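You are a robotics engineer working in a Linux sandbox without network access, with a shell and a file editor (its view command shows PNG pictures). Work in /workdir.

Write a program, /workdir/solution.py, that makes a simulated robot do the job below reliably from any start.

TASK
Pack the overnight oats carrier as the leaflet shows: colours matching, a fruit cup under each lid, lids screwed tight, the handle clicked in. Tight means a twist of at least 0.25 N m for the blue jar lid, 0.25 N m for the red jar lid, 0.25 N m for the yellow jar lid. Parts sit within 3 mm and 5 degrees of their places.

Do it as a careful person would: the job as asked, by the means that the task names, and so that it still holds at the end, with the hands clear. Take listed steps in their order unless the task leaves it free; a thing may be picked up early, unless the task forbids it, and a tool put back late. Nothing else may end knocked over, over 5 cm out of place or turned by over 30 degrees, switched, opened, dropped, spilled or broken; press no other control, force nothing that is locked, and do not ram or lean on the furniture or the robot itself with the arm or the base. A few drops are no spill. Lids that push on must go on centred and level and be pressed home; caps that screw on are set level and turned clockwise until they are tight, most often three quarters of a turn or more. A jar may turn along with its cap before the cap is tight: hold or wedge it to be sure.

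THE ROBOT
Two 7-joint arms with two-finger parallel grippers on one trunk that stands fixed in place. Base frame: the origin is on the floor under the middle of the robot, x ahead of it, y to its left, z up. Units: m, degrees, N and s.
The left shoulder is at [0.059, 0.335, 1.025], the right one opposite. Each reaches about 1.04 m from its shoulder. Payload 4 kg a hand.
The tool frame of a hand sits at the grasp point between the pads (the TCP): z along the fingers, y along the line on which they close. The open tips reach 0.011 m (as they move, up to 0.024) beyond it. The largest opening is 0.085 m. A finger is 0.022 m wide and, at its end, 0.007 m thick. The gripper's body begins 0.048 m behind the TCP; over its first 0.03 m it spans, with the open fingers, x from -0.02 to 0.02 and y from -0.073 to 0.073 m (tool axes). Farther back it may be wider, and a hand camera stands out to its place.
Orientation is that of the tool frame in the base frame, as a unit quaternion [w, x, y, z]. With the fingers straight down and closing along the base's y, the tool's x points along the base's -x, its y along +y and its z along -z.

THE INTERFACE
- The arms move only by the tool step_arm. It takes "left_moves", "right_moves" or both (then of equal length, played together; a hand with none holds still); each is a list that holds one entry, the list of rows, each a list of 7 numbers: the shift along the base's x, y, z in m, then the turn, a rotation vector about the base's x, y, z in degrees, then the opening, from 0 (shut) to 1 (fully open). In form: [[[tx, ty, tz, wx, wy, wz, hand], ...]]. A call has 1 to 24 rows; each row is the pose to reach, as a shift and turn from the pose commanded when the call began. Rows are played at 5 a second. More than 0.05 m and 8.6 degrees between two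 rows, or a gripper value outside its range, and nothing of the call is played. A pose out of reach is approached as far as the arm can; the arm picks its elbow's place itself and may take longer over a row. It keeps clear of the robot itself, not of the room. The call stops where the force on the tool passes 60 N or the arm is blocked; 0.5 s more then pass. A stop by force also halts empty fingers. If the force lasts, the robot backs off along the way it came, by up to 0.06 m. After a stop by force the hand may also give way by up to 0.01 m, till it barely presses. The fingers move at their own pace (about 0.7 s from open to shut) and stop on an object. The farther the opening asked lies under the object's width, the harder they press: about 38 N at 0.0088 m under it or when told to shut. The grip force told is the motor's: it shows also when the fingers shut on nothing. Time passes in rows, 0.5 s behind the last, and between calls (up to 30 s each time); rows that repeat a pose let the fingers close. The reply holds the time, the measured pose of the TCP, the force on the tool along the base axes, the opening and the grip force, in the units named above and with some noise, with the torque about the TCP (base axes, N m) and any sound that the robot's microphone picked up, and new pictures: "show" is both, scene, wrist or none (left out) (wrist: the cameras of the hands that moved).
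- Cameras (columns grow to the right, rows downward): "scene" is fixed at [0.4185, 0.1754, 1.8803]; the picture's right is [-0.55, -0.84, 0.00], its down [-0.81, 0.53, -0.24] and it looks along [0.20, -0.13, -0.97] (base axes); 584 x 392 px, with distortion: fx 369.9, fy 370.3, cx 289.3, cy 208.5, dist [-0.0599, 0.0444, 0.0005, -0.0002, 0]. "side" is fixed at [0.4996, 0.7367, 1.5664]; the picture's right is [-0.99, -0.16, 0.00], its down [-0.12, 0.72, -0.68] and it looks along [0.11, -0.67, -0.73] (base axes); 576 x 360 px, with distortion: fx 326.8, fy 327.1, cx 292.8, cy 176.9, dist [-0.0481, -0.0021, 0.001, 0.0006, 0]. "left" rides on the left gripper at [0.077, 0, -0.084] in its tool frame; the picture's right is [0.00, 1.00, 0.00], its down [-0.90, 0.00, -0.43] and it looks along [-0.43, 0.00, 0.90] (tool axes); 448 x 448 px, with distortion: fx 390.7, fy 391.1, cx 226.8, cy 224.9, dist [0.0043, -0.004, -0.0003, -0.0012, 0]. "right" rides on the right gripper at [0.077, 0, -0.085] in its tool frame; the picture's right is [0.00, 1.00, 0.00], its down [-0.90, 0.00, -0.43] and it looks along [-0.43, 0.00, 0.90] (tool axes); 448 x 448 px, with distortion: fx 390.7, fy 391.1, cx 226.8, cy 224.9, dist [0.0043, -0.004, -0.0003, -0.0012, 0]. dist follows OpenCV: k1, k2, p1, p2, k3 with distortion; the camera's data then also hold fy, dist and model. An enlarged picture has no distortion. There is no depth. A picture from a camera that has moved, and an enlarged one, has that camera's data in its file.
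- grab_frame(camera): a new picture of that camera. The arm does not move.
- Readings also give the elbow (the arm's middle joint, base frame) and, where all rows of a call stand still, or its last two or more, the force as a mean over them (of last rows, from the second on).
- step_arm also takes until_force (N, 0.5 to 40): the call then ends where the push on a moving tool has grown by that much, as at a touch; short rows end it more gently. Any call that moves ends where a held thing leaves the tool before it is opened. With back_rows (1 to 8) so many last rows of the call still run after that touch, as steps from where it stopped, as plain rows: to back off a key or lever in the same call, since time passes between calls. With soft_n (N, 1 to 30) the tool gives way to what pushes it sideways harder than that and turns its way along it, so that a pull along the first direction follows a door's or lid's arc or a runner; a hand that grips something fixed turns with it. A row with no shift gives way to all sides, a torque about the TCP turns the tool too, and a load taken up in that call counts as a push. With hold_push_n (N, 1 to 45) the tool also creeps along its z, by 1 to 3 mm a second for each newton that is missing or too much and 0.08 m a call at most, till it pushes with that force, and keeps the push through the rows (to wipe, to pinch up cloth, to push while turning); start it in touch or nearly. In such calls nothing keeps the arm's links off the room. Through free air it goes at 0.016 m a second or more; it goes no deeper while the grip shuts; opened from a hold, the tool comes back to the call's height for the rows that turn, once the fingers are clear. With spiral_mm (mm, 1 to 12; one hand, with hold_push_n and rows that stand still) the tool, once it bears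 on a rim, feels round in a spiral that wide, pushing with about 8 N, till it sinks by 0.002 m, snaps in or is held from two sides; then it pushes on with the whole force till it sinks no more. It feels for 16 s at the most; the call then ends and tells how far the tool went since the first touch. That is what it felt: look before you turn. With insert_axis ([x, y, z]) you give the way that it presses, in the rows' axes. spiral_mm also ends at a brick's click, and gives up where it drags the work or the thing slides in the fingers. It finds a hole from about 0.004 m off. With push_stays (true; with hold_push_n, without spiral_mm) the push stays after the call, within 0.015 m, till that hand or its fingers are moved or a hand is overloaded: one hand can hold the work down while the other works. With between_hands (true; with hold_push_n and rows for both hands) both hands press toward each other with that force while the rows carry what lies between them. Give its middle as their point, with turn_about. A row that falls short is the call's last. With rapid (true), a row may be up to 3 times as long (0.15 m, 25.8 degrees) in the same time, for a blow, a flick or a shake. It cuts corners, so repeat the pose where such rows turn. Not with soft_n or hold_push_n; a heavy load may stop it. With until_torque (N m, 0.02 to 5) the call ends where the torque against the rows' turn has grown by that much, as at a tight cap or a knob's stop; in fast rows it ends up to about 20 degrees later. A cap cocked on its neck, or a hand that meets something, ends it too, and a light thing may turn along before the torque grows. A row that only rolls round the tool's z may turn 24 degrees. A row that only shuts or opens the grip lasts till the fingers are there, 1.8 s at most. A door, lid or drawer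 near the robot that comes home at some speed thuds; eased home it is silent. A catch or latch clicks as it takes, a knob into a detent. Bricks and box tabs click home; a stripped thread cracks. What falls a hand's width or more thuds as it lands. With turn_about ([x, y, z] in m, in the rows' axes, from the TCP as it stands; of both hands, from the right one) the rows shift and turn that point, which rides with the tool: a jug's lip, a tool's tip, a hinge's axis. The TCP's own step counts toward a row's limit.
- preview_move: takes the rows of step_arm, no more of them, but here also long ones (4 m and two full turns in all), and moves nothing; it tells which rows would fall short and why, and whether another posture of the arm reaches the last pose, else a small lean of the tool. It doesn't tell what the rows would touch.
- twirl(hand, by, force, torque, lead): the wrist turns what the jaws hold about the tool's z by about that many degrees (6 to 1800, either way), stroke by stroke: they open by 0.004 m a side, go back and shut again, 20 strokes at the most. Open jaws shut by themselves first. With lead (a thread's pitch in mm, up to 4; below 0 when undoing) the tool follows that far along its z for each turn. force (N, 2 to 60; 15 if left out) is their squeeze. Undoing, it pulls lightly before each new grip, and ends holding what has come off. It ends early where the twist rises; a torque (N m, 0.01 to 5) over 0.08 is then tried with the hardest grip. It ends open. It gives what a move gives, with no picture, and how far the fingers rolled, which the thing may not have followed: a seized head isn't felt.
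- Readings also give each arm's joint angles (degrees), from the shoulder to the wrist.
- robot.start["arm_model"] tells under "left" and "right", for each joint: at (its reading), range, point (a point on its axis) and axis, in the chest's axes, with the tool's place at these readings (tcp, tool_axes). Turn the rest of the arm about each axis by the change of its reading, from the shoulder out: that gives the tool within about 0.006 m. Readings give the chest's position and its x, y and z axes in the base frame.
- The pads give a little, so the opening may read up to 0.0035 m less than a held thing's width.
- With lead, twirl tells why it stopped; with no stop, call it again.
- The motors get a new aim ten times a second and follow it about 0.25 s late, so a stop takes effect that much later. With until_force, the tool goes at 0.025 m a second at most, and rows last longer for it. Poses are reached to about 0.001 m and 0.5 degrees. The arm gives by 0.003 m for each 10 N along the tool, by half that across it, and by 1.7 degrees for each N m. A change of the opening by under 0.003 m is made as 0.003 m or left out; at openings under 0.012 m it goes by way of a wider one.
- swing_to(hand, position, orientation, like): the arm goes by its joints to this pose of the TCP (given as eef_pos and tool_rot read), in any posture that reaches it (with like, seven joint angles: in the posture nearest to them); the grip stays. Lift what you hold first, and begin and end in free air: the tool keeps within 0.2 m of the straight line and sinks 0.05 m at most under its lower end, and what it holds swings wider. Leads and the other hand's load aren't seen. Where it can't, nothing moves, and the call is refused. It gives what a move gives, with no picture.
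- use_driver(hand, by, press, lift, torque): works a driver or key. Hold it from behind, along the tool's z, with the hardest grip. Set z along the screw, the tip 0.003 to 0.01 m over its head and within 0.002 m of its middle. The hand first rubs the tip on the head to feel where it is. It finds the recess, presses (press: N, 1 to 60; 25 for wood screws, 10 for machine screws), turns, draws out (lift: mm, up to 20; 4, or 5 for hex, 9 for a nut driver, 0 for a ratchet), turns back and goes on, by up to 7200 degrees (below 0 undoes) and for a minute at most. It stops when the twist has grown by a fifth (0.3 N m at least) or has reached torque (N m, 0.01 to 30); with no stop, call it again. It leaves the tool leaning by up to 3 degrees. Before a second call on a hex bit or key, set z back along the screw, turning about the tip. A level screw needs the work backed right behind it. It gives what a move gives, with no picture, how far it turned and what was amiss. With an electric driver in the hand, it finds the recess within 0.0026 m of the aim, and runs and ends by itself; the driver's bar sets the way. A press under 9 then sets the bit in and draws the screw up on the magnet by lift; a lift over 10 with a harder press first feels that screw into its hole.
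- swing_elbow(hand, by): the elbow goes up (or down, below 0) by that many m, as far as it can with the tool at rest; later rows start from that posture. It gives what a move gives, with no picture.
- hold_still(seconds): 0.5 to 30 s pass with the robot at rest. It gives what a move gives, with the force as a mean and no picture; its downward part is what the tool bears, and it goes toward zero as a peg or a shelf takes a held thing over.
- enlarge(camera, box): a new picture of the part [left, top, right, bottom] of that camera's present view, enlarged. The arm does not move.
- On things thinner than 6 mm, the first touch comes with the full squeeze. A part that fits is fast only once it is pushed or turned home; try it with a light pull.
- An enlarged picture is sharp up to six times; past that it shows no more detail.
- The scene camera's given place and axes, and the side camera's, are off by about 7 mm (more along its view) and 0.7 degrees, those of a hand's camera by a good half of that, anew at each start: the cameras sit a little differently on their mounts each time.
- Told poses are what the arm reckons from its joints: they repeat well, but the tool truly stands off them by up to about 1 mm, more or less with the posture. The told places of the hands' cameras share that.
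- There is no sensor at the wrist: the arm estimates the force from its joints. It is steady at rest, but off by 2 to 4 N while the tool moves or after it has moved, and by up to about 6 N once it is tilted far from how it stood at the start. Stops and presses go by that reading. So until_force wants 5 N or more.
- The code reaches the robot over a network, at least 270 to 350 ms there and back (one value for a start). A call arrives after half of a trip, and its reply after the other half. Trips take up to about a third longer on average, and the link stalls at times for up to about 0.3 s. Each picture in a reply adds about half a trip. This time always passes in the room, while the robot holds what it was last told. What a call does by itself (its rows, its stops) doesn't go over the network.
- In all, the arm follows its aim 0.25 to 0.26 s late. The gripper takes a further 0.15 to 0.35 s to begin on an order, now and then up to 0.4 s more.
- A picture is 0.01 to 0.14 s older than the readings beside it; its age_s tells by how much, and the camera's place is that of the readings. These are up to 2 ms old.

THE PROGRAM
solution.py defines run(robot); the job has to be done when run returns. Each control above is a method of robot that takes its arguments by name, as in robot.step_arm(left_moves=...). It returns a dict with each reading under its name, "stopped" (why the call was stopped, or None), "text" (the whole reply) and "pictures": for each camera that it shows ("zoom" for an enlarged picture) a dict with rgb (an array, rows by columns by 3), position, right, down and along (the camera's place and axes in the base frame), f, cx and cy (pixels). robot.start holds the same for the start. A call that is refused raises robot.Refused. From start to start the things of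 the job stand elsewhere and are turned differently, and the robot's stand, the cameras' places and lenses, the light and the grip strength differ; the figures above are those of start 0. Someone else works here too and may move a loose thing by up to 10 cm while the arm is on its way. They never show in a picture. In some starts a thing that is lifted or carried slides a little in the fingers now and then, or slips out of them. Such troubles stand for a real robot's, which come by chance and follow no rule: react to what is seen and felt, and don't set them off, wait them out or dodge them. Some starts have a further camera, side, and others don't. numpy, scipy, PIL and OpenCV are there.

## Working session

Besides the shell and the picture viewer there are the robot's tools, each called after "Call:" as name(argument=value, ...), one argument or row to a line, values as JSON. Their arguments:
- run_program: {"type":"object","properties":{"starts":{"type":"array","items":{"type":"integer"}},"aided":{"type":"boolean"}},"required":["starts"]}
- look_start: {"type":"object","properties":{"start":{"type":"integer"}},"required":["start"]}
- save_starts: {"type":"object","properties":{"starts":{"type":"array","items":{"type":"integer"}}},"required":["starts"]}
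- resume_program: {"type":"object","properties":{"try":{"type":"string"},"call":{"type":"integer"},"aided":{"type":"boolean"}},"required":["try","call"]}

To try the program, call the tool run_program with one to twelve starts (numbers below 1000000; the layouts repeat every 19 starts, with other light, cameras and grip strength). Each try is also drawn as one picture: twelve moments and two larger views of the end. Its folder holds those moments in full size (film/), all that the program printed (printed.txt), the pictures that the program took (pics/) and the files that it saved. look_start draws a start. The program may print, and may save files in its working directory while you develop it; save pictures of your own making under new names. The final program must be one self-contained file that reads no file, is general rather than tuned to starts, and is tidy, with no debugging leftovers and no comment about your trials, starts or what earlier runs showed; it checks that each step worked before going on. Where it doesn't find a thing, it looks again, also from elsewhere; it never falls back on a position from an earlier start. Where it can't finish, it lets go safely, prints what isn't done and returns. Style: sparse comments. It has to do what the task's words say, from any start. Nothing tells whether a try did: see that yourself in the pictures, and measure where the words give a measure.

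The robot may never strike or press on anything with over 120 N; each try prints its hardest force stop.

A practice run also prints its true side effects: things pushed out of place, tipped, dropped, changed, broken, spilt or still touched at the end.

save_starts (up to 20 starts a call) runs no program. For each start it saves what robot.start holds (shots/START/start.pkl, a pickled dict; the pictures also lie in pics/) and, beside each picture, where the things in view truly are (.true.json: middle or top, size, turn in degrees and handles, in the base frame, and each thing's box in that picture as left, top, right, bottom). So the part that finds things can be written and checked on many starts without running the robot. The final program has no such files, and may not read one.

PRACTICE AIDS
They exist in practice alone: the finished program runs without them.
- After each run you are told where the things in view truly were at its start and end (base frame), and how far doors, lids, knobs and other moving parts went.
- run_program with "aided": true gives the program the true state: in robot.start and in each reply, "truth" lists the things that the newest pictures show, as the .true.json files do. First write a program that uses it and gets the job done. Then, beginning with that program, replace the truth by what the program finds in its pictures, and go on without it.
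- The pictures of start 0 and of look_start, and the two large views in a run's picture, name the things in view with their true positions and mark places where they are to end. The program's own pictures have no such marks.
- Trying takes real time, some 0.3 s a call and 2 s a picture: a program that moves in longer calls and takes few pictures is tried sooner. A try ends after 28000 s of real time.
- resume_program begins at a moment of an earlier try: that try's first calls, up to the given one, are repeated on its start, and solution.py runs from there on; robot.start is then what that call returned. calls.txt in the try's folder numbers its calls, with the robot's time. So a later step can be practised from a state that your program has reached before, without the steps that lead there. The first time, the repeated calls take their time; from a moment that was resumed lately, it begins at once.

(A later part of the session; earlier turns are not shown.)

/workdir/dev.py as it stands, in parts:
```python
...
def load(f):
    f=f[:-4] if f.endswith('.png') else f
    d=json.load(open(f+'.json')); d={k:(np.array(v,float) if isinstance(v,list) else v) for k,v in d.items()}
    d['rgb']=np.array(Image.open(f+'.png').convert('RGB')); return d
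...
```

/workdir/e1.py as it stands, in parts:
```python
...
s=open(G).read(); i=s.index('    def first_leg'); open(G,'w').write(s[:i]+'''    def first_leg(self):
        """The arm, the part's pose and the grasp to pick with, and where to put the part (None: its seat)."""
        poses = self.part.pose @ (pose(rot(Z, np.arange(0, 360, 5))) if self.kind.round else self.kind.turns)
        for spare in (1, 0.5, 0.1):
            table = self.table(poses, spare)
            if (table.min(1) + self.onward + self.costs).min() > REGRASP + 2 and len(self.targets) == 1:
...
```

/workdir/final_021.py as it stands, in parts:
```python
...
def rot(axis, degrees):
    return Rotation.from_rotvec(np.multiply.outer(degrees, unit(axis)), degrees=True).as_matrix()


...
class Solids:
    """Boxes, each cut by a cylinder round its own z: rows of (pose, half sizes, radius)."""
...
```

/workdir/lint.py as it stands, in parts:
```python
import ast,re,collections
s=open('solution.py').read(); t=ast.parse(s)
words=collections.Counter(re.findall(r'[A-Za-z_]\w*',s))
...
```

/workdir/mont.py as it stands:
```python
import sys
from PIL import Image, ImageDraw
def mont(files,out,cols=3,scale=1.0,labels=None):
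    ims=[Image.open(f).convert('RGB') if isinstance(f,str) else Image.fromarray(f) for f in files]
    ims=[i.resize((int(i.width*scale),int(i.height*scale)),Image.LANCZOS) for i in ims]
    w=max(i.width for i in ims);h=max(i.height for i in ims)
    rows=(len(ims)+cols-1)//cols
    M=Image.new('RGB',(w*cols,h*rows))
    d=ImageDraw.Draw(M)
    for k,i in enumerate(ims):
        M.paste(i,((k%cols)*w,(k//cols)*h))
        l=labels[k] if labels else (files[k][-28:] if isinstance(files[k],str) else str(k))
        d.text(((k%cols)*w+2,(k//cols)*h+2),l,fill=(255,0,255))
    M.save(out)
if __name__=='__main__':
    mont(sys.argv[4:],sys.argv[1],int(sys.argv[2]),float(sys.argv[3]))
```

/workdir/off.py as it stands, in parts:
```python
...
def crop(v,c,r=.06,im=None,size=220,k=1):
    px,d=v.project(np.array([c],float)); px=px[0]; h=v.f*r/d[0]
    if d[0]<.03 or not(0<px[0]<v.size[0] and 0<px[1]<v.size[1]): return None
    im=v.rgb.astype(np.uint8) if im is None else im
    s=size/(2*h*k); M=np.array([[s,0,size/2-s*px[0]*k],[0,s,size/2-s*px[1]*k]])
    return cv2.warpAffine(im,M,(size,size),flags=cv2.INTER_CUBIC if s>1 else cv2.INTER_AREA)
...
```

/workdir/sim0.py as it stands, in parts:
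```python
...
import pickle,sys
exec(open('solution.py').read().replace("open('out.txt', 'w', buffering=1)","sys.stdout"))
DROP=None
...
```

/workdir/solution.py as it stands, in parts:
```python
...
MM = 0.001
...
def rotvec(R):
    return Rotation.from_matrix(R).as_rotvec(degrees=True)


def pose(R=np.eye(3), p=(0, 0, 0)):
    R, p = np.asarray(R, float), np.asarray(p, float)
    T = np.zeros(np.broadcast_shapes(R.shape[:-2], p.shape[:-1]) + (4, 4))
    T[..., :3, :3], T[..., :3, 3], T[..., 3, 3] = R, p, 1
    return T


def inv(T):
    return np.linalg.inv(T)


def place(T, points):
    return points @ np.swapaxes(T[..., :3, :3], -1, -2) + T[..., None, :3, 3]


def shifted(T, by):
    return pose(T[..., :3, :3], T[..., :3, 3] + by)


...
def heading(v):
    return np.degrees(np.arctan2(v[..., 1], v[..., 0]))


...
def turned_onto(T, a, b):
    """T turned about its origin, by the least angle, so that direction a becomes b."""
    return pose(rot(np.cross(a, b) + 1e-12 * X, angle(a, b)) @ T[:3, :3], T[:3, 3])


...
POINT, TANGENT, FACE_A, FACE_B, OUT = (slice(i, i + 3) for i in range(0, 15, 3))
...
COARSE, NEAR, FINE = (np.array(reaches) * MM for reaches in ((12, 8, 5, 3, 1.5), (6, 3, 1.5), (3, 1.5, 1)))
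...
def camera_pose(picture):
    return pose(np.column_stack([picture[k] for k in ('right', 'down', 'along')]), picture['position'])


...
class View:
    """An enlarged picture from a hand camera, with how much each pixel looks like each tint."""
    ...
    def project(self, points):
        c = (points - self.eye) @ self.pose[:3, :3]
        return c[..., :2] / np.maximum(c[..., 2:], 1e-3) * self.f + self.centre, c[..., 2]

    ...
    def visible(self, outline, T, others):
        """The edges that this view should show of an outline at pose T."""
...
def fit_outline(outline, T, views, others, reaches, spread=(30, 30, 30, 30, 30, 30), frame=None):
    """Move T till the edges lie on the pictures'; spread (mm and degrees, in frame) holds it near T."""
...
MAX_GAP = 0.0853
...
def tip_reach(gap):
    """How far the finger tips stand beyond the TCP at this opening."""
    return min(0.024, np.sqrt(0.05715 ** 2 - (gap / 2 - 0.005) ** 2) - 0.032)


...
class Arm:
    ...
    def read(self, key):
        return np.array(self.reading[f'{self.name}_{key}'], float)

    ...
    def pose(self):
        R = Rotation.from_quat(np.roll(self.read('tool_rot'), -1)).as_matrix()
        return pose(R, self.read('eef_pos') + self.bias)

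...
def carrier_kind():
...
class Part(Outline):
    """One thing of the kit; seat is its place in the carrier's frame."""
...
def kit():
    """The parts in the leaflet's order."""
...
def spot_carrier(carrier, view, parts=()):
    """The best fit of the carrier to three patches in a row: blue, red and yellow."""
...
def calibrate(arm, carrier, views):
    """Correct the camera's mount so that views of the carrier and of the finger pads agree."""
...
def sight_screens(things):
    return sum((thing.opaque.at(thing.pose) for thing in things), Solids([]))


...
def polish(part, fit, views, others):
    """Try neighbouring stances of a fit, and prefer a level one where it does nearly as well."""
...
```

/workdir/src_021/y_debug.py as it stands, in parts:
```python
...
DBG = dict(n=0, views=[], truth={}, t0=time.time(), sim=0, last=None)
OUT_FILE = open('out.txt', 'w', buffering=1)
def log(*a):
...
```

View /workdir/v/a.png

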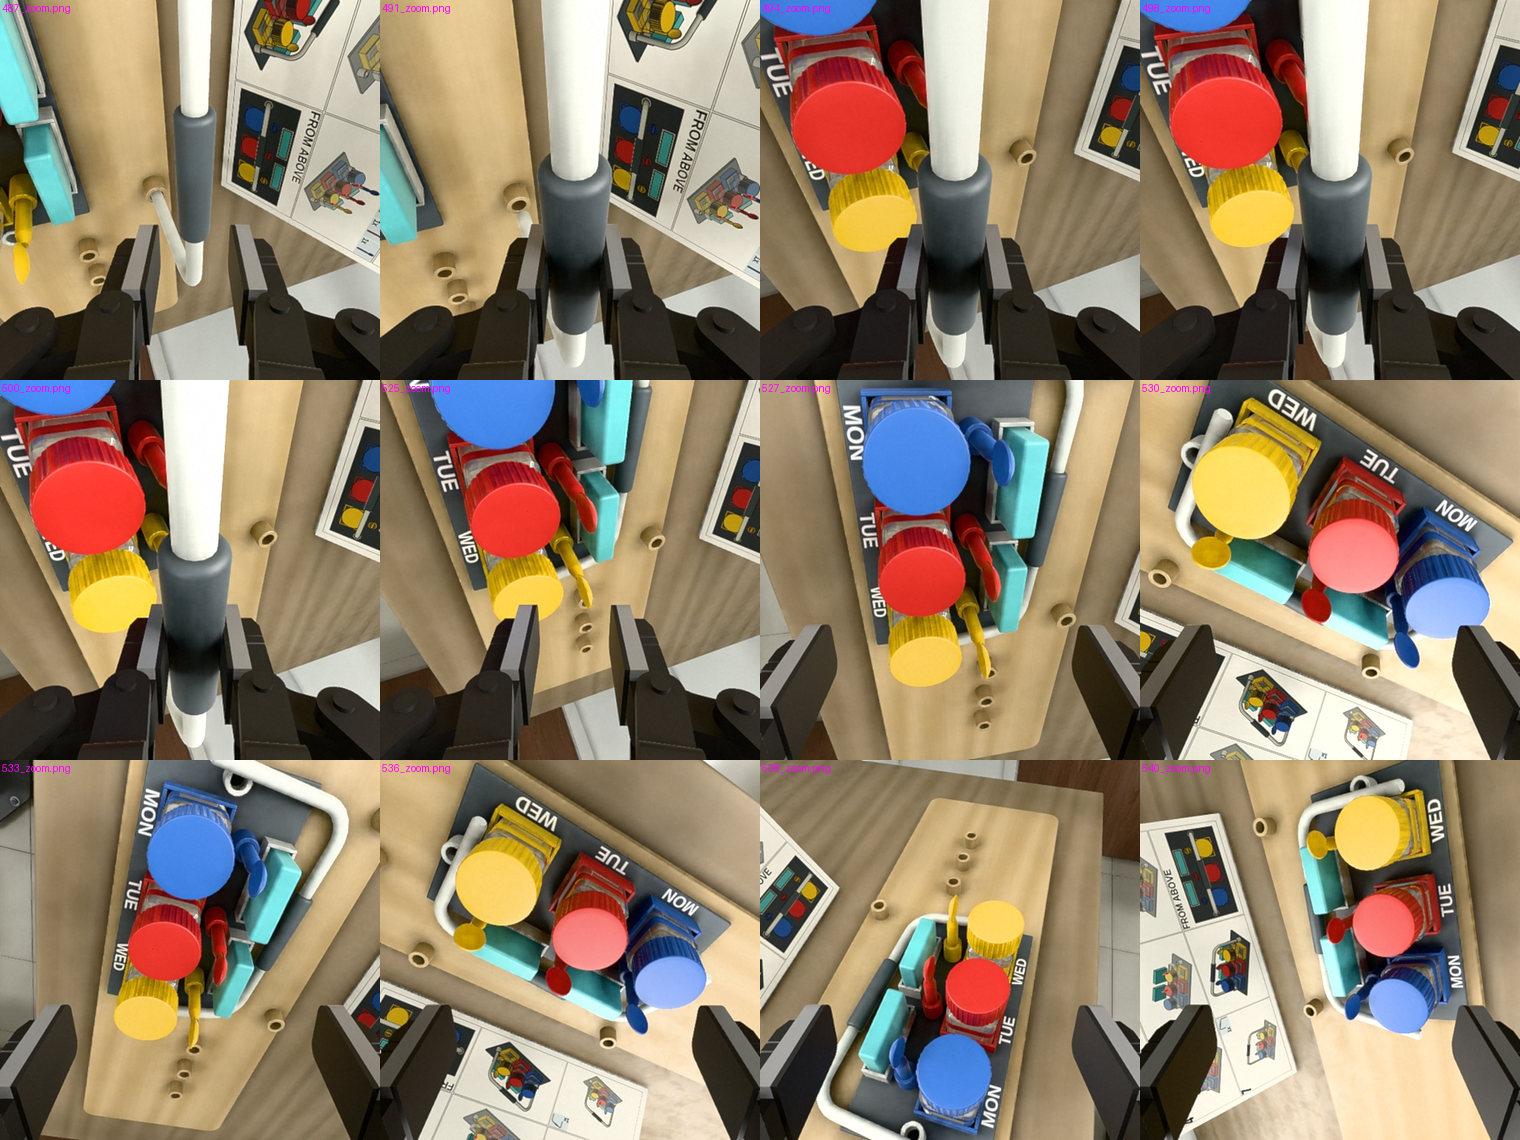

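```bash
cd /workdir/runs/021_start1003/pics && python3 - <<'EOF'
import sys,json; sys.path.insert(0,'/workdir')
from mont import mont
from PIL import Image
import numpy as np
F=['487','491','494','498','500','525']
ims=[np.array(Image.open(f+'_zoom.png').convert('RGB').crop((130,130,330,448)).resize((400,636),Image.LANCZOS)) for f in F[1:5]]
mont(ims,'/workdir/v/a.png',4,1,F[1:5])
for f in F: print(f,json.load(open(f+'_zoom.json')))
EOF
cd /workdir; grep -h "descent handle" runs/01[678]*/out.txt | awk '{print $7}' | tr '\n' ' '; echo; grep -c "descent handle" runs/01[678]*/out.txt | tr '\n' ' '
```

```text
487 {'position': [0.7562, 0.1788, 1.0121], 'right': [0.94, 0.0001, 0.3412], 'down': [-0.2431, -0.7016, 0.6698], 'along': [0.2395, -0.7126, -0.6595], 'f': 390.9, 'cx': 226.1, 'cy': 224.6, 'age_s': 0.031}
491 {'position': [0.7787, 0.1552, 0.9829], 'right': [0.9401, 0.0002, 0.3409], 'down': [-0.2429, -0.7014, 0.67], 'along': [0.2393, -0.7127, -0.6594], 'f': 390.9, 'cx': 226.1, 'cy': 224.6, 'age_s': 0.021}
494 {'position': [0.6415, 0.1548, 0.9975], 'right': [0.9387, -0.0135, 0.3444], 'down': [-0.2563, -0.6955, 0.6713], 'along': [0.2304, -0.7185, -0.6563], 'f': 390.9, 'cx': 226.1, 'cy': 224.6, 'age_s': 0.02}
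498 {'position': [0.6432, 0.1543, 1.0039], 'right': [0.9405, -0.0157, 0.3393], 'down': [-0.2528, -0.6997, 0.6682], 'along': [0.227, -0.7143, -0.6621], 'f': 390.9, 'cx': 226.1, 'cy': 224.6, 'age_s': 0.051}
500 {'position': [0.6427, 0.1537, 0.9981], 'right': [0.9405, -0.016, 0.3394], 'down': [-0.2529, -0.6999, 0.6679], 'along': [0.2269, -0.714, -0.6624], 'f': 390.9, 'cx': 226.1, 'cy': 224.6, 'age_s': 0.038}
525 {'position': [0.6188, 0.18, 1.0168], 'right': [0.9407, -0.021, 0.3386], 'down': [-0.255, -0.7023, 0.6648], 'along': [0.2238, -0.7116, -0.6659], 'f': 390.9, 'cx': 226.1, 'cy': 224.6, 'age_s': 0.032}
1.6 1.29 1.22 21.66 20.48 20.48 20.58 20.48 20.78 20.68 20.68 1.07 22.68 22.76 22.76 1.96 1.32 0.85 1.9 22.49 22.15 21.95 22.35 22.05 1.35 22.0 22.3 22.2 1.4 2.94 1.44 2.39 1.05 1.68 2.25 2.56 1.67 1.6 
runs/016_start0/out.txt:0 runs/016_start12/out.txt:1 runs/016_start13/out.txt:0 runs/016_start3/out.txt:1 runs/016_start9/out.txt:0 runs/017_start0/out.txt:1 runs/017_start13/out.txt:9 runs/017_start23/out.txt:4 runs/017_start26/out.txt:1 runs/017_start28/out.txt:0 runs/017_start29/out.txt:1 runs/017_start3/out.txt:0 runs/017_start33/out.txt:1 runs/017_start35/out.txt:6 runs/017_start6/out.txt:4 runs/018_start39/out.txt:1 runs/018_start40/out.txt:1 runs/018_start41/out.txt:1 runs/018_start43/out.txt:1 runs/018_start45/out.txt:0 runs/018_start46/out.txt:1 runs/018_start47/out.txt:0 runs/018_start49/out.txt:1 runs/018_start50/out.txt:1 runs/018_start53/out.txt:1 runs/018_start55/out.txt:0 runs/018_start56/out.txt:1 
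```

View /workdir/v/a.png

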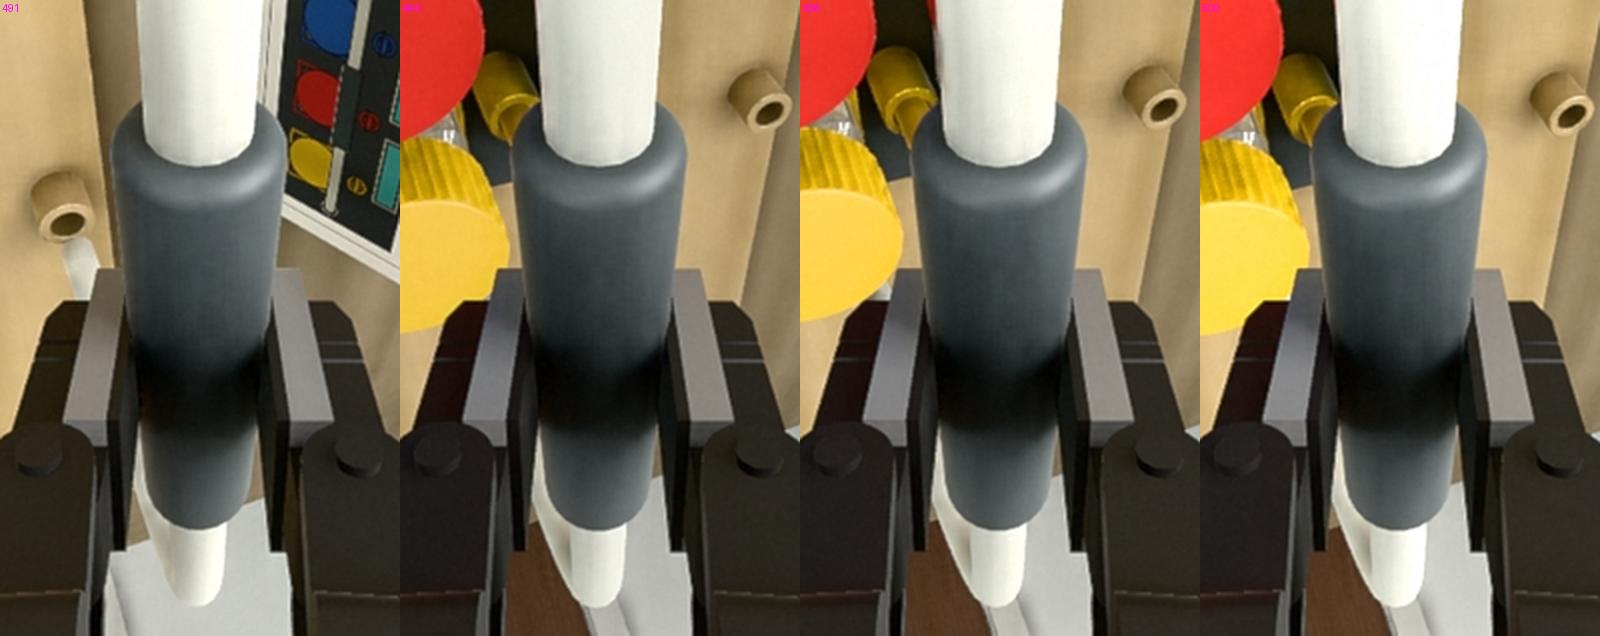

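```bash
cd /workdir; for r in runs/021_*; do echo -n "$r: "; tail -62 $r/calls.txt | awk '{printf "%s", ($4=="enlarge"?"E":($4=="step_arm"?"s":"W"))}'; echo; done; grep -A22 "SNAP pack handle" runs/018_start39/out.txt | cut -c1-200; grep -A45 "SNAP pack handle" runs/018_start39/out.txt | tail -22 | cut -c1-200
```

```text
runs/021_start1001: EsssEsssEssssEssEssEsEsssEssEssssEssEsEsEsssEssEsssEsEssssEsEs
runs/021_start1002: sEsssEsssEssssEssEssEsEsssEssEssssEsEsEsEsssEssEsssEsEssssEsEs
runs/021_start1003: sEssEssEsssEssEssssEssEssEsssEsssEsssEsEEEssEsEssEsEssEsssssss
runs/021_start1004: EsssEsssEssssEssEssEsEsssEssEssssEssEsEsEsssEssEsssEsEssssEsEs
runs/021_start1005: sssEsssEssssEssEssEsEsssEssEssssEsEsEsEsssEssEsssEssEsssssEsEs
runs/021_start1006: EssEssEsEssEsssEssssssEsEsEsEsEsEsEsEsEsEssEssEsEsEsEsEsEsEsEs
runs/021_start1007: sEsssEsssEssssEssEssEsEsssEssEssssEsEsEsEsssEssEsssEsEssssEsEs
runs/021_start1008: sEsssEsssEssssEssEssEsEsssEssEssssEsEsEsEsssEssEsssEsEssssEsEs
runs/021_start1009: sssEsssEssssEssEssEsEsssEssEssssEssEsEsEsssEssEsssEsEsssssEsEs
runs/021_start1010: sssEsssEssssEssEssEsEsssEssEssssEssEsEsEsssEssEsssEsEssssEssEs
runs/021_start1011: EsssEsssEssssEssEssEsEsssEssEssssEssEsEsEsssEssEsssEsEssssEsEs
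runs/021_start1012: EssEsssEssEssssEssEsEsssEssEssssEssEsssEsssEsssEsssEsEssssEsEs
[595 1395s 2812] SNAP pack handle
[597 1400s 2819]    aim [ 0.38 -0.53  0.05 -0.06 -0.    0.08] 5 [-0.72  0.4   0.15]
[599 1403s 2823]    aim [ 0.21 -0.73  0.1   0.06 -0.19 -0.13] 5 [-0.65  0.27  0.13]
[599 1403s 2824] inspect handle v204 share 0.78 n 270 w 2 [799.2 -50.5 827.3] tilt 0.0 yaw -0.2 err [-0.8 -0.5  1.3] 0
[599 1403s 2824]    seated 136.74 -4.85 5.21
[599 1403s 2824] plan handle right spare 1 target 0 of 1 cost 1.05 pick 0.53 g 0.22 [ -3.86  -4.1  145.6 ] 27.99
[601 1406s 2828]    aim [ 0.52 -0.18 -0.04  0.05 -0.04 -0.03] 5 [-0.69  0.4   0.24]
[601 1406s 2828] pick handle v205 share 0.70 n 97 w 1 [799.9 -51.1 827.2] tilt 0.4 yaw -0.1 err [-0.1 -1.1  1.2] 0
[602 1411s 2834]     step_arm right {'until_force': 9} F [ 1.3 -0.3  0.3] T [0.16 0.25 0.16] gap 27.1 
[603 1413s 2843] gripped 19.6 40.0 [ 1.1 -0.2  0.3]
[605 1415s 2849]    aim [-0.11  0.14  0.56  0.15 -0.09 -0.07] 5 [-0.7   0.41  0.2 ]
[605 1415s 2849] hold handle v206 share 0.39 n 32 w 1 [800.2 -50.6 859.6] tilt 0.7 yaw -0.1 err [-0.8 -0.6  1.6] 1
[605 1415s 2849]    hold change [ 0.27  0.45 -0.22  0.19  0.02  0.11] 19.6
[605 1415s 2849]    align 138.97 5.38
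[608 1421s 2861]    aim [0.27 0.05 0.36 0.06 0.17 0.13] 5 [-0.69  0.43  0.19]
[608 1421s 2861] track carrier v207 share 0.58 n 61 w 1 [662.  -52.  770.5] tilt 0.0 yaw -5.3 err [-1.   0.  -0.5] 0
[608 1421s 2861] hold handle v207 share 0.27 n 20 w 0 [662.6 -51.9 874.1] tilt 0.2 yaw -5.4 err [-0.4 -0.9  1.1] 1
[608 1421s 2861]    hold change [ 0.1  -0.24 -0.42 -0.08 -0.   -0.06] 19.6
[608 1421s 2861]    align 0.84 0.18
[609 1427s 2889]     step_arm right {'until_force': 7} F [-1.1  0.   4.3] T [0.18 0.04 0.  ] gap 19.6 
[609 1427s 2889]    descent handle left 2.94 xy [ 0.01 -0.14]
[612 1431s 2902]    aim [-0.43  0.3  -3.77 -0.6   0.14 -0.23] 1 [-0.66  0.44  0.18]
[612 1431s 2902] track carrier v208 share 0.66 n 72 w 1 [662.  -52.1 770.6] tilt 0.0 yaw -5.3 err [-1.  -0.1 -0.4] 0
[608 1421s 2861]    align 0.84 0.18
[609 1427s 2889]     step_arm right {'until_force': 7} F [-1.1  0.   4.3] T [0.18 0.04 0.  ] gap 19.6 
[609 1427s 2889]    descent handle left 2.94 xy [ 0.01 -0.14]
[612 1431s 2902]    aim [-0.43  0.3  -3.77 -0.6   0.14 -0.23] 1 [-0.66  0.44  0.18]
[612 1431s 2902] track carrier v208 share 0.66 n 72 w 1 [662.  -52.1 770.6] tilt 0.0 yaw -5.3 err [-1.  -0.1 -0.4] 0
[612 1431s 2902] verify handle v208 share 0.50 n 63 w 1 [662.3 -51.9 834.5] tilt 0.3 yaw -5.6 err [-1.7 -0.9  0.5] 0
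[612 1431s 2902]    seated 0.2 2.35 0.39
[612 1431s 2902] SNAP fasten handle
[613 1435s 2909]    over right [  0.65  -5.83  67.78 -34.61]
[614 1435s 2910]    aim [ 0.59  0.44 -0.16 -0.14  0.14 -0.12] 2 [-0.66  0.41  0.17]
[614 1435s 2910] track carrier v209 share 0.78 n 270 w 1 [662.1 -52.3 770.7] tilt 0.0 yaw -5.4 err [-0.9 -0.3 -0.3] 0
[614 1435s 2910] over handle v209 share 0.64 n 112 w 1 [662.6 -52.1 834.5] tilt 0.1 yaw -5.6 err [-1.4 -1.1  0.5] 0
[615 1440s 2922]     step_arm right {'until_force': 7} F [-0.5 -0.8  1.1] T [ 0.25  0.14 -0.02] gap 0.0 stopped in row 21 (right hand): touch
[615 1440s 2922] touched [ 0.34 -0.04 -0.62]
[616 1444s 2943]     step_arm right {'hold_push_n': 45} F [-12.8  -6.2  42.9] T [0.28 0.25 0.08] gap 0.0 heard: snap
[616 1444s 2943] pressed [ 7.84  1.96 -2.02] [-12.8  -6.2  42.9]
[619 1448s 2961]    aim [ 0.41 -0.75 -0.1  -0.05  0.02 -0.27] 1 [-0.65  0.4   0.14]
[621 1452s 2966]    aim [-0.2   0.45  0.49  0.16 -0.43  0.12] 2 [-0.66  0.41  0.13]
[621 1452s 2966] track carrier v211 share 0.80 n 269 w 2 [661.2 -53.1 771.1] tilt 0.0 yaw -5.3 err [-0.8 -0.1  0.1] 0
[621 1452s 2966] verify handle v211 share 0.59 n 186 w 2 [661.4 -53.7 833.4] tilt 0.3 yaw -5.3 err [-0.6 -0.7  0.4] 0
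[621 1452s 2966]    seated 0.88 0.77 0.34
[621 1452s 2966] FASTENED handle True True 0.77
```

```bash
cd /workdir; cat off.py; cat t32.py; cat > fin.py <<'EOF'
"views from the pictures of a run without logs"
import sys,json,glob,pickle,os
exec(open(os.environ.get('SOL','solution.py')).read().replace("open('out.txt', 'w', buffering=1)","sys.stdout"))
from PIL import Image
class Eye:
    def __init__(s,name): s.name,s.mount,s.cast,s.gap=name,np.eye(4),np.zeros(2),MAX_GAP
def pics(run): return sorted(glob.glob(f'runs/{run}/pics/*_zoom.png'))
def view_of(f,arm,gap=MAX_GAP):
    p={k:np.array(v) if isinstance(v,list) else v for k,v in json.load(open(f[:-3]+'json')).items()}; p['rgb']=np.array(Image.open(f).convert('RGB'))
    T=camera_pose(p); R=Rotation.from_matrix(T[:3,:3]).as_matrix(); p['right'],p['down'],p['along']=R.T
    arm.gap=gap; v=View(p,arm); v.raw=p['rgb']; return v
def calibrated(run,first,name):
    F=pics(run); arm=Eye(name); car=Part('carrier',carrier_kind())
    fit=spot_carrier(car,view_of(F[0],arm)); car.pose=turned_onto(fit.pose,fit.pose[:3,2],Z)
    ok=calibrate(arm,car,[view_of(f,arm) for f in F[first:first+4]]); print(ok,arm.mount[:3,3]/MM,rotvec(arm.mount[:3,:3]),car.pose[:3,3]/MM)
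    return arm,car
def draw(view,items,k=2):
    im=cv2.resize(view.raw,None,fx=k,fy=k,interpolation=cv2.INTER_CUBIC)
    for part,T,others,col in items:
        for u in view.project(view.visible(part,T,others)[:,POINT])[0]: cv2.circle(im,tuple(((u+.5)*k).astype(int)),1,col,-1)
    return im
EOF
cat > t45.py <<'EOF'
exec(open('fin.py').read())
from mont import mont
np.set_printoptions(suppress=True,precision=2,linewidth=200)
run='021_start1003'; arm,car=calibrated(run,1,'left'); P=lambda n,g=MAX_GAP:view_of(f'runs/{run}/pics/{n}_zoom.png',arm,g)
parts=kit(); h=parts[-1]; V=[P(482),P(484)]
def screens(): return sight_screens([car]+parts[:-1])
def setcar(T):
    car.pose=turned_onto(T,T[:3,2],Z)
    for p in parts[:-1]: p.pose=car.pose@p.seat
def track(V):
    fit=fit_outline(car,car.pose,V,sight_screens(parts[:-1]),NEAR,(5,5,.5,.05,.05,2.5)); setcar(fit.pose); print('carrier',fit.share,fit.found,car.pose[:3,3]/MM,heading(car.pose[:3,0]))
setcar(car.pose); track([P(533),P(527)]); true=car.pose.copy()
def feet(T): return (place(T,np.array([(0,.124,0),(0,-.124,0)]))/MM).ravel()
h.pose=pose(p=(.8,.05,.754)); fit=fit_outline(h.standing,h.pose,V,screens(),NEAR,(6,6,6,10,10,10)); fit=polish(h,fit,V,screens()); print('inspect',fit.share,feet(fit.pose)); h.pose=fit.pose
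ims=[draw(v,[(h,h.pose,screens(),(255,0,255))]) for v in V]
v=P(487,.027); fit=fit_outline(h.standing,h.pose,[v],screens(),FINE,(1,1,.6,.7,.7,1)); print('pick',fit.share,feet(fit.pose)); h.pose=fit.pose
ims.append(draw(v,[(h,h.pose,screens(),(255,0,255))]))
v=P(491,.0196); held=shifted(h.pose,.032*Z); print(inv(held)@v.tool)
for n in (491,494,498,500):
    v=P(n,.0196); tips=v.tool@pose(p=(0,0,tip_reach(.0196)-.008))
    if n>491: held=v.tool@hold; track([v])
    print(n,'prior',feet(held))
    fit=fit_outline(h,held,[v],screens(),FINE,h.kind.give,tips); print(n,'hold',round(fit.share,2),feet(fit.pose),'sockets',feet(true)); hold=inv(v.tool)@fit.pose
    ims.append(draw(v,[(h,fit.pose,screens(),(255,0,255)),(car,car.pose,sight_screens(parts[:-1]),(0,255,0))]))
mont(ims[:3]+ims[3:6],'v/a.png',3,.7)
EOF
SOL=final_021.py python3 t45.py
```

```text
import pickle,sys,glob,time,json
exec(''.join(l for f in sorted(glob.glob('src/[a-e]*.py')) for l in open(f) if '#DBG' not in l))
from mont import mont
np.set_printoptions(suppress=True,linewidth=200,precision=2)
class FA:
    def __init__(s): s.mount=np.eye(4); s.cast=np.zeros(2)
def views_of(run,pick=None):
    D=pickle.load(open(f'runs/{run}/log.pkl','rb')); arms={h:FA() for h in HANDS}; V=[]
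    for l in D['log']: arms[l['hand']].mount=l['mount']
    for i,l in enumerate(D['log']):
        if pick is not None and i not in pick: V.append(None); continue
        pic=dict(l['pic'])
        if isinstance(pic['rgb'],bytes): pic['rgb']=cv2.imdecode(np.frombuffer(pic['rgb'],np.uint8),1)
        a=arms[l['hand']]; a.pose=l['tool']; a.gap=l['gap']; v=View(pic,a); v.log=l; v.hand=l['hand']; v.index=i; V.append(v)
    return V,arms,D['truth']
def draw(v,items,others=Solids([]),k=2,mask=False):
    im=cv2.resize(v.rgb.astype(np.uint8),None,fx=k,fy=k,interpolation=cv2.INTER_CUBIC)
    if mask: cv2.drawContours(im,[c*k for c in cv2.findContours(1-v.clear,cv2.RETR_LIST,cv2.CHAIN_APPROX_NONE)[0]],-1,(0,255,255),1)
    for sh,T in items:
        e=v.visible(sh,T,sum((o.opaque.at(U) for o,U in items if o is not sh),others))
        if len(e):
            n,f,w,s=v.match(e,.0015,sh.on_hand); p=v.project(e[:,POINT])[0]
            for a,b,c in zip(p,f,w): cv2.circle(im,tuple(((a+.5)*k).astype(int)),1,(0,255,0) if c>0 and norm(a-b)*s<.0006+.9*s else (255,0,255),-1)
    return im
def crop(v,c,r=.06,im=None,size=220,k=1):
    px,d=v.project(np.array([c],float)); px=px[0]; h=v.f*r/d[0]
    if d[0]<.03 or not(0<px[0]<v.size[0] and 0<px[1]<v.size[1]): return None
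    im=v.rgb.astype(np.uint8) if im is None else im
    s=size/(2*h*k); M=np.array([[s,0,size/2-s*px[0]*k],[0,s,size/2-s*px[1]*k]])
    return cv2.warpAffine(im,M,(size,size),flags=cv2.INTER_CUBIC if s>1 else cv2.INTER_AREA)
def truth_of(p,tr):
    key={'jar':'oats','pack':'ice'}.get(p.name.split()[-1],p.name.split()[-1]); c=p.name.split()[0]
    c={'blue':'blue','red':'rasp','yellow':'banana'}[c] if key=='cup' else '' if key in('ice','handle') else c
    L=[t for t in tr if key in t['name'] and t['name'].startswith(c)]
    return min(L,key=lambda t:norm(t['centre']-p.middle) if p.pose is not None else 0) if L else None
def box_centre(p):
    h=p.kind.hull; return place(p.pose,((h.min(0)+h.max(0))/2)[None])[0]
"t32.py radius what run:i,j ; logged fits drawn"
from off import *
K={p.name:p for p in kit()}; K['carrier']=Part('carrier',carrier_kind())
ims=[];lab=[]
for a in sys.argv[3:]:
  run,idx=a.split(':'); idx=[int(i) for i in idx.split(',')]
  V,arms,tr=views_of(run,idx)
  for i in idx:
    v=V[i]
    for what,name,T in v.log['fits']:
        if what not in sys.argv[2].split(','): continue
        p=K[name]; im=draw(v,[(p,T)],mask=True); m=crop(v,place(T,p.kind.centre[None])[0],float(sys.argv[1]),im,500,2) if float(sys.argv[1]) else cv2.resize(im,(500,500),interpolation=cv2.INTER_AREA)
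        if m is not None: ims.append(m); lab.append(f'{run} v{i} {what} {name}')
mont(ims,'v/a.png',min(3,len(ims)),1,lab)
True [0.11 1.42 1.81] [-0.17 -0.42 -0.06] [661.64  50.36 754.69]
carrier 0.7082002129925452 332.5 [663.17  49.02 754.63] -1.031051365552558
inspect 0.9603399433427762 [800.59 174.31 755.44 800.39 -73.69 755.45]
pick 0.9647887323943662 [800.55 174.44 755.63 800.49 -73.56 755.21]
[[ 0.12  0.94  0.32 -0.  ]
 [ 0.94  0.   -0.34  0.  ]
 [-0.32  0.34 -0.88  0.15]
 [ 0.    0.    0.    1.  ]]
491 prior [800.55 174.44 787.63 800.49 -73.56 787.21]
491 hold 0.82 [800.84 174.53 787.31 800.71 -73.47 786.99] sockets [665.41 173.   754.63 660.94 -74.96 754.63]
carrier 0.6491803278688525 99.0 [663.07  48.93 754.4 ] -1.0380195494829088
494 prior [664.65 173.17 801.94 660.62 -74.8  802.37]
494 hold 0.89 [664.85 172.6  801.16 660.47 -75.36 802.85] sockets [665.41 173.   754.63 660.94 -74.96 754.63]
carrier 0.654320987654321 106.0 [663.29  48.88 754.34] -1.0484255037900065
498 prior [665.52 173.35 807.55 661.14 -74.62 807.69]
498 hold 0.87 [665.52 173.34 807.56 661.14 -74.62 807.63] sockets [665.41 173.   754.63 660.94 -74.96 754.63]
carrier 0.6148867313915858 95.0 [663.15  48.93 754.18] -1.0381217518718038
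500 prior [665.03 172.82 801.77 660.62 -75.14 801.73]
500 hold 0.89 [664.96 172.85 801.89 660.64 -75.11 801.75] sockets [665.41 173.   754.63 660.94 -74.96 754.63]
```

View /workdir/v/a.png

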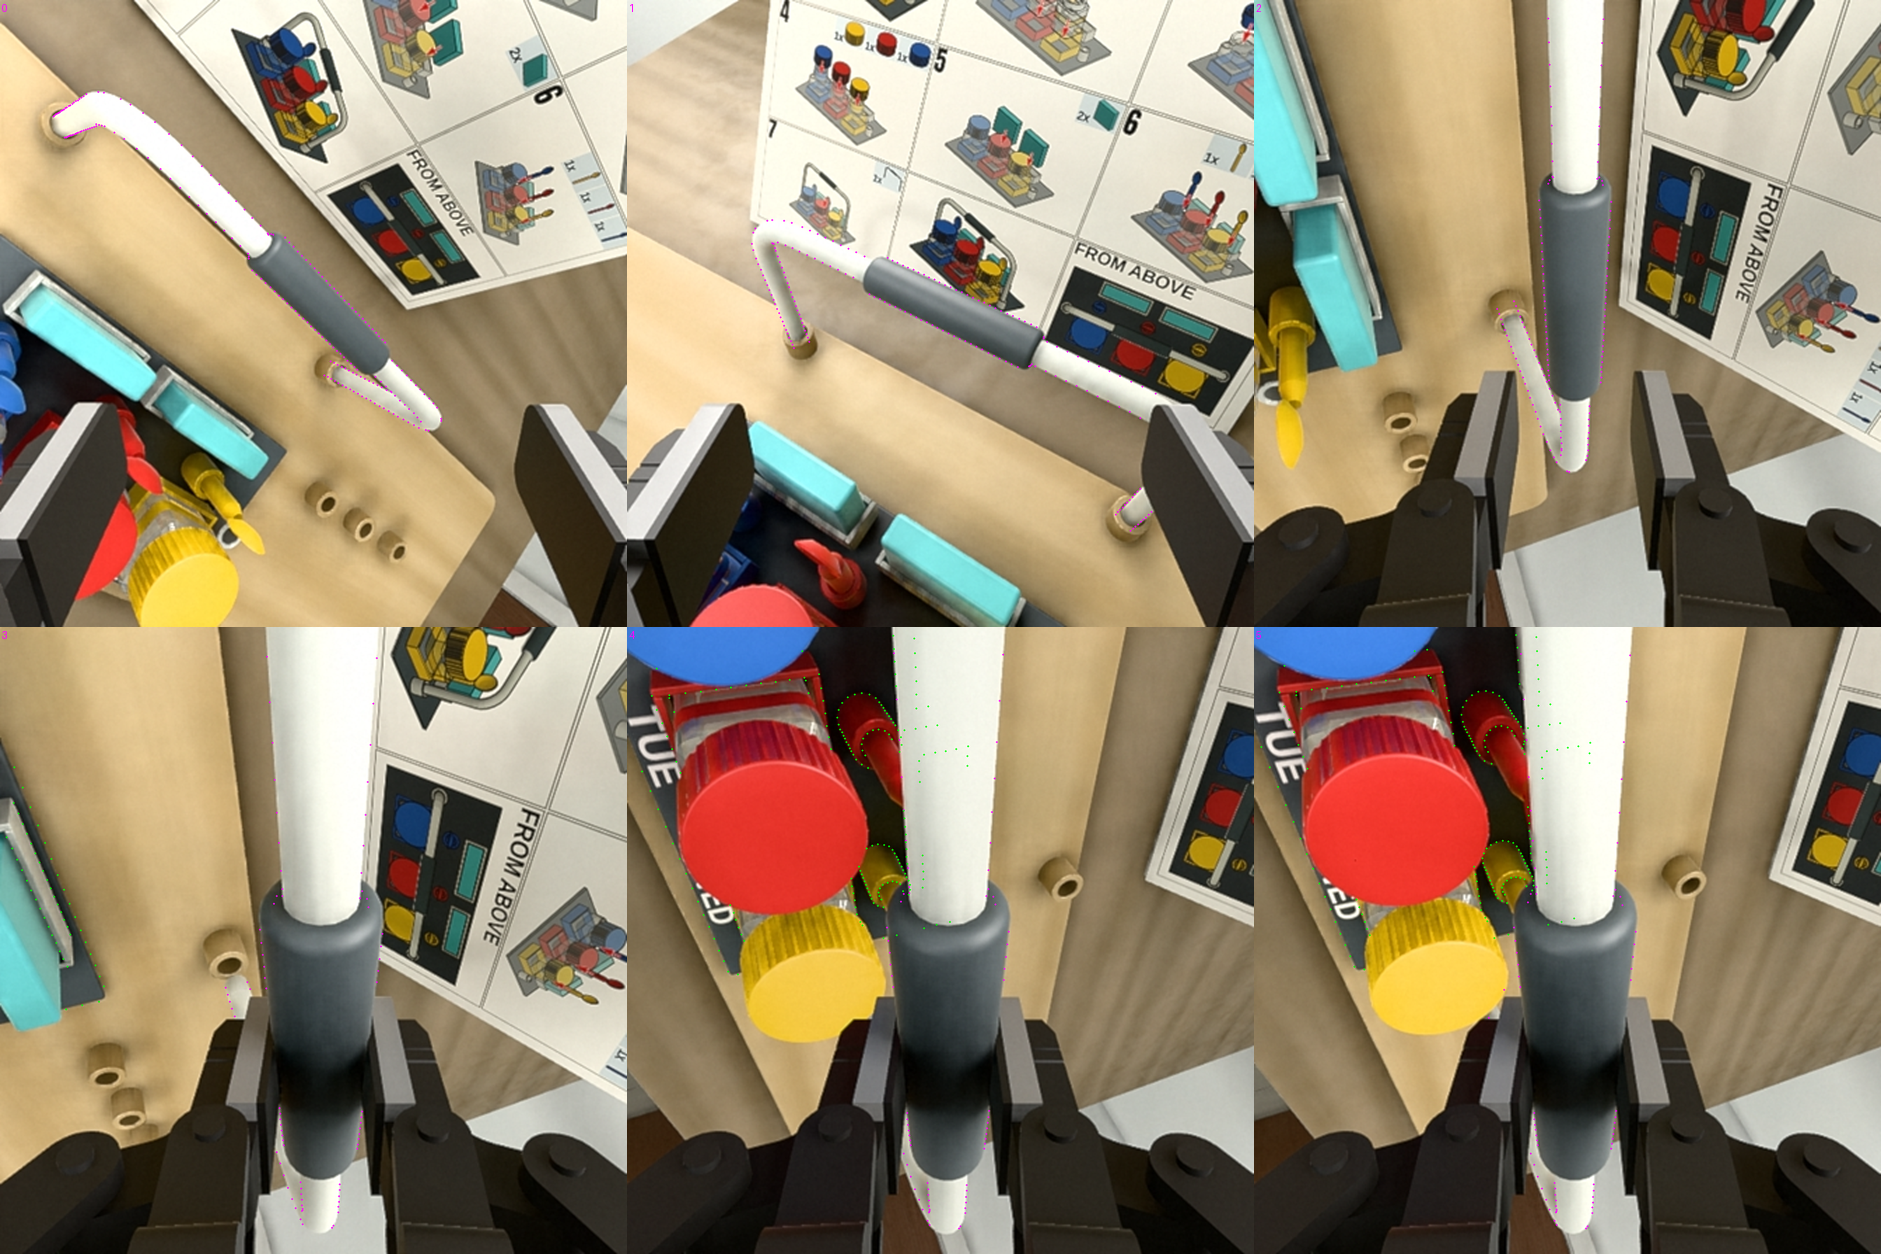

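```bash
cd /workdir; cat >> t45.py <<'EOF'
ims=[]
hold0=None
for n in (491,494,498,500):
    v=P(n,.0196)
    if hold0 is None: hold0=inv(v.tool)@fit_outline(h,shifted(h.pose,.032*Z),[v],screens(),FINE,h.kind.give,v.tool@pose(p=(0,0,tip_reach(.0196)-.008))).pose
    k=8; im=draw(v,[(h,v.tool@hold0,Solids([]),(255,0,255))],k); im=cv2.dilate(im,np.ones((1,1)))
    for u in v.project(v.visible(h,v.tool@hold0,Solids([]))[:,POINT])[0]: cv2.circle(im,tuple(((u+.5)*k).astype(int)),3,(255,0,255),-1)
    ims.append(im[330*k:448*k,190*k:250*k])
    for r in np.arange(-8,9,2):
        T=v.tool@hold0@pose(p=h.kind.centre)@pose(rot(Y,r))@pose(p=-h.kind.centre)
        f=fit_outline(h,T,[v],screens(),FINE[1:],(.1,.1,.1,.05,.05,.05)); print(n,r,round(f.share,2),f.found,f.due,end=' | ')
    print()
mont(ims,'v/a.png',4,1)
EOF
SOL=final_021.py python3 t45.py | tail -4
```

```text
491 -8 0.78 58.0 70.0 | 491 -6 0.79 63.0 76.0 | 491 -4 0.79 64.0 77.0 | 491 -2 0.78 63.0 77.0 | 491 0 0.83 69.0 79.0 | 491 2 0.77 61.0 75.0 | 491 4 0.73 59.0 77.0 | 491 6 0.74 63.0 81.0 | 491 8 0.67 56.0 79.0 | 
494 -8 0.88 65.0 70.0 | 494 -6 0.88 68.0 73.0 | 494 -4 0.9 71.0 75.0 | 494 -2 0.88 68.0 73.0 | 494 0 0.86 65.0 72.0 | 494 2 0.93 67.0 68.0 | 494 4 0.9 66.0 69.0 | 494 6 0.92 69.0 71.0 | 494 8 0.85 62.0 69.0 | 
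498 -8 0.85 63.0 70.0 | 498 -6 0.88 69.0 74.0 | 498 -4 0.91 72.0 75.0 | 498 -2 0.88 69.0 74.0 | 498 0 0.85 66.0 74.0 | 498 2 0.88 64.0 69.0 | 498 4 0.91 67.0 70.0 | 498 6 0.9 69.0 73.0 | 498 8 0.87 65.0 71.0 | 
500 -8 0.89 66.0 70.0 | 500 -6 0.9 69.0 73.0 | 500 -4 0.91 72.0 75.0 | 500 -2 0.91 70.0 73.0 | 500 0 0.88 67.0 72.0 | 500 2 0.92 66.0 68.0 | 500 4 0.92 67.0 69.0 | 500 6 0.92 68.0 70.0 | 500 8 0.86 63.0 69.0 | 
```

View /workdir/v/a.png

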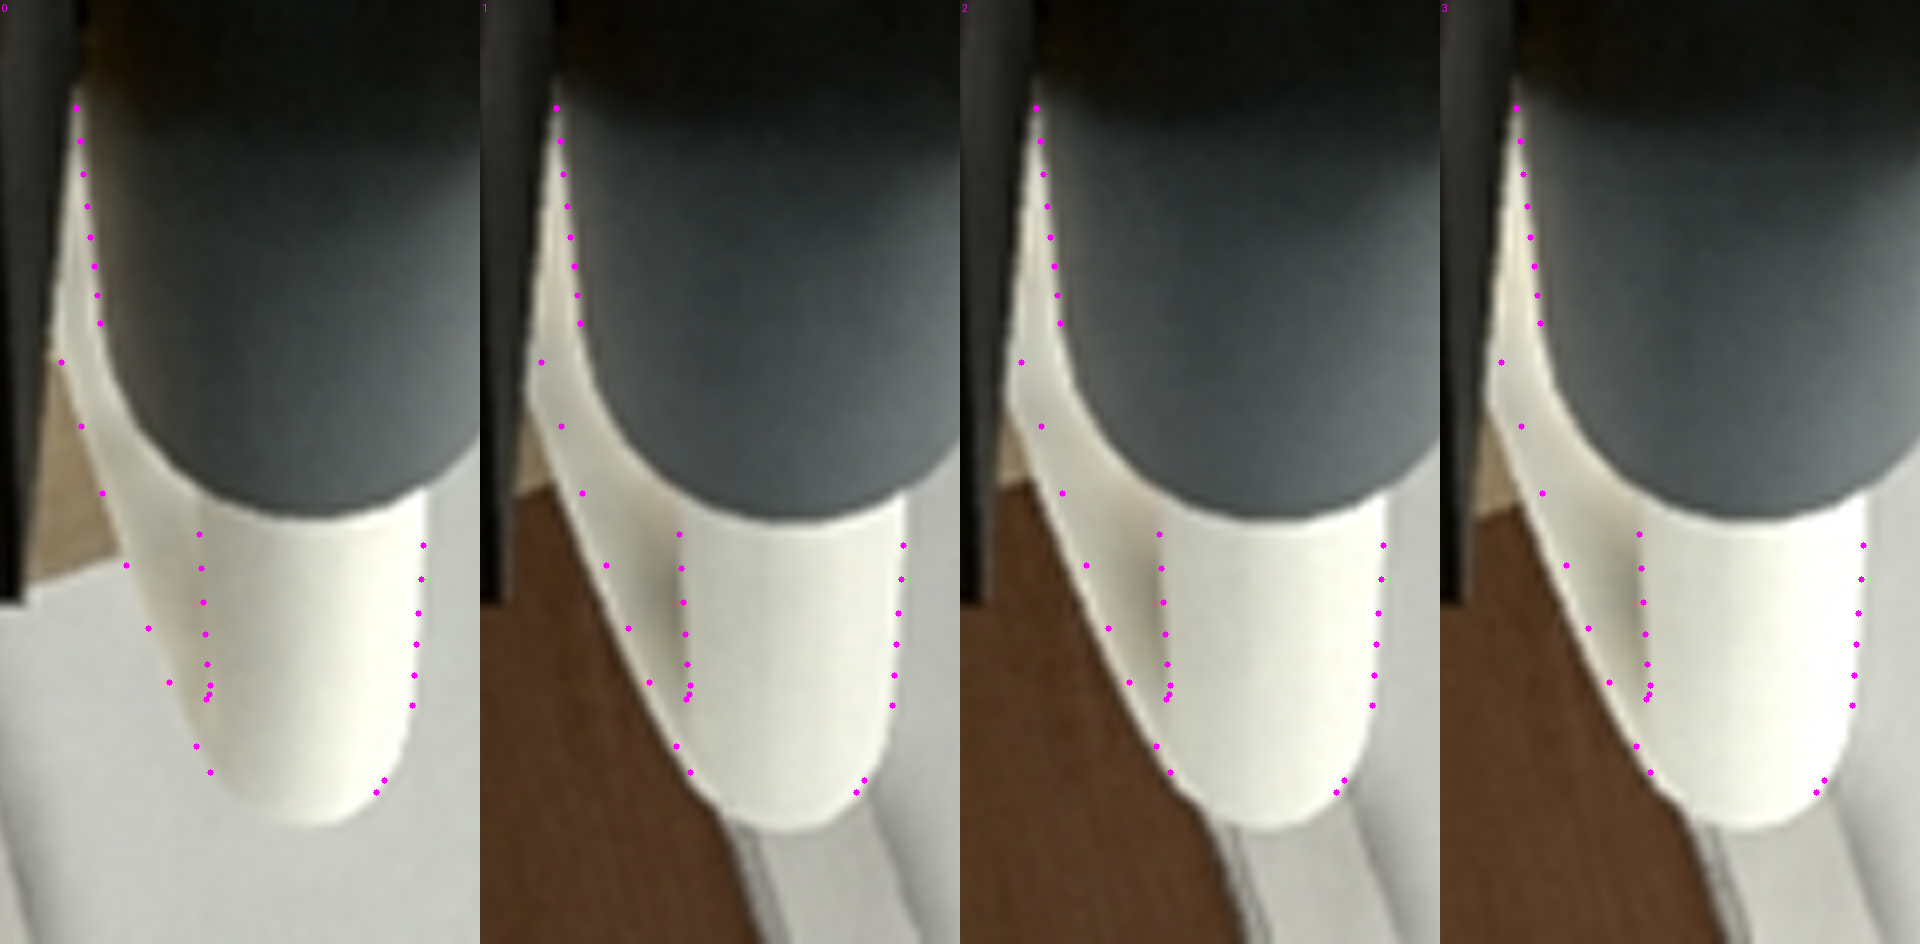

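```bash
cd /workdir/runs/021_start1003/pics && python3 /workdir/mont.py /workdir/v/a.png 6 0.7 543_zoom.png 547_zoom.png 580_zoom.png 582_zoom.png 585_zoom.png 589_zoom.png 593_zoom.png 596_zoom.png 601_zoom.png 604_zoom.png 607_zoom.png 611_zoom.png 615_zoom.png 620_zoom.png 622_zoom.png 623_zoom.png 624_zoom.png 627_zoom.png 630_zoom.png 633_zoom.png 635_zoom.png 638_zoom.png; for n in 543 547 585 589 593 596 607 611 615 620 622 623 624 627 630 633 635 638; do python3 -c "
import json;d=json.load(open('${n}_zoom.json'));print($n,d['position'],d['along'],d['right'])"; done; cd /workdir;  grep -h "descent .* spoon" runs/01[678]*/out.txt runs/020*/out.txt | awk '{printf "%d ", $8}'
```

```text
543 [0.7339, 0.1286, 0.953] [0.1739, 0.0573, -0.9831] [-0.9812, 0.0952, -0.1679]
547 [0.7642, 0.0799, 0.921] [0.1758, 0.0578, -0.9827] [-0.9801, 0.1034, -0.1692]
585 [0.4573, 0.2282, 0.9635] [0.3569, 0.4473, -0.8201] [-0.7065, 0.7036, 0.0763]
589 [0.5512, 0.417, 0.9285] [-0.0103, -0.3955, -0.9184] [0.9998, 0.0125, -0.0166]
593 [0.5948, 0.4194, 0.9035] [-0.0118, -0.3954, -0.9185] [0.9998, 0.012, -0.0179]
596 [0.6001, 0.4196, 0.8804] [-0.3034, -0.3888, -0.8699] [0.9443, -0.0008, -0.329]
607 [0.4969, 0.4789, 0.8799] [0.3455, -0.714, -0.609] [0.8686, -0.0025, 0.4956]
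611 [0.5641, 0.4564, 0.8572] [0.348, -0.718, -0.6028] [0.8662, 0.0004, 0.4996]
615 [0.6009, -0.0609, 0.9726] [0.6189, 0.7028, -0.3507] [-0.5014, 0.0097, -0.8652]
620 [0.4993, 0.102, 0.9998] [0.5464, -0.1775, -0.8185] [-0.2633, -0.9641, 0.0332]
622 [0.6399, -0.1215, 0.9994] [0.0813, 0.5671, -0.8196] [-0.9621, 0.2595, 0.0841]
623 [0.6939, 0.2988, 1.041] [-0.2999, 0.8852, -0.3556] [-0.2563, -0.4338, -0.8638]
624 [0.6939, 0.2988, 1.041] [-0.2999, 0.8852, -0.3556] [-0.2563, -0.4338, -0.8638]
627 [0.7622, -0.0034, 1.0426] [0.5929, 0.6902, -0.4149] [-0.5288, -0.0549, -0.847]
630 [0.7451, 0.025, 1.0649] [0.6249, 0.7207, -0.3003] [-0.476, 0.0469, -0.8781]
633 [0.7581, -0.0059, 1.0405] [0.6071, 0.6684, -0.4297] [-0.5317, -0.0601, -0.8448]
635 [0.7438, 0.0234, 1.0631] [0.6259, 0.7192, -0.3017] [-0.4703, 0.0395, -0.8816]
638 [0.755, -0.0068, 1.0393] [0.612, 0.6595, -0.4365] [-0.5353, -0.0609, -0.8425]
8 5 4 3 0 0 1 6 -2 1 2 4 4 4 2 0 9 6 4 5 8 5 3 3 3 0 -1 0 -1 0 23 24 24 -2 0 -1 3 0 0 0 -1 0 -1 0 -1 0 -1 0 -1 0 -1 0 0 26 0 0 0 0 0 1 1 0 0 0 -1 0 0 0 0 0 0 0 -1 0 -1 0 0 0 0 0 0 -1 -1 -1 0 0 0 0 -1 0 0 0 0 0 0 0 0 0 -1 0 0 0 0 0 0 0 0 0 0 0 0 
```

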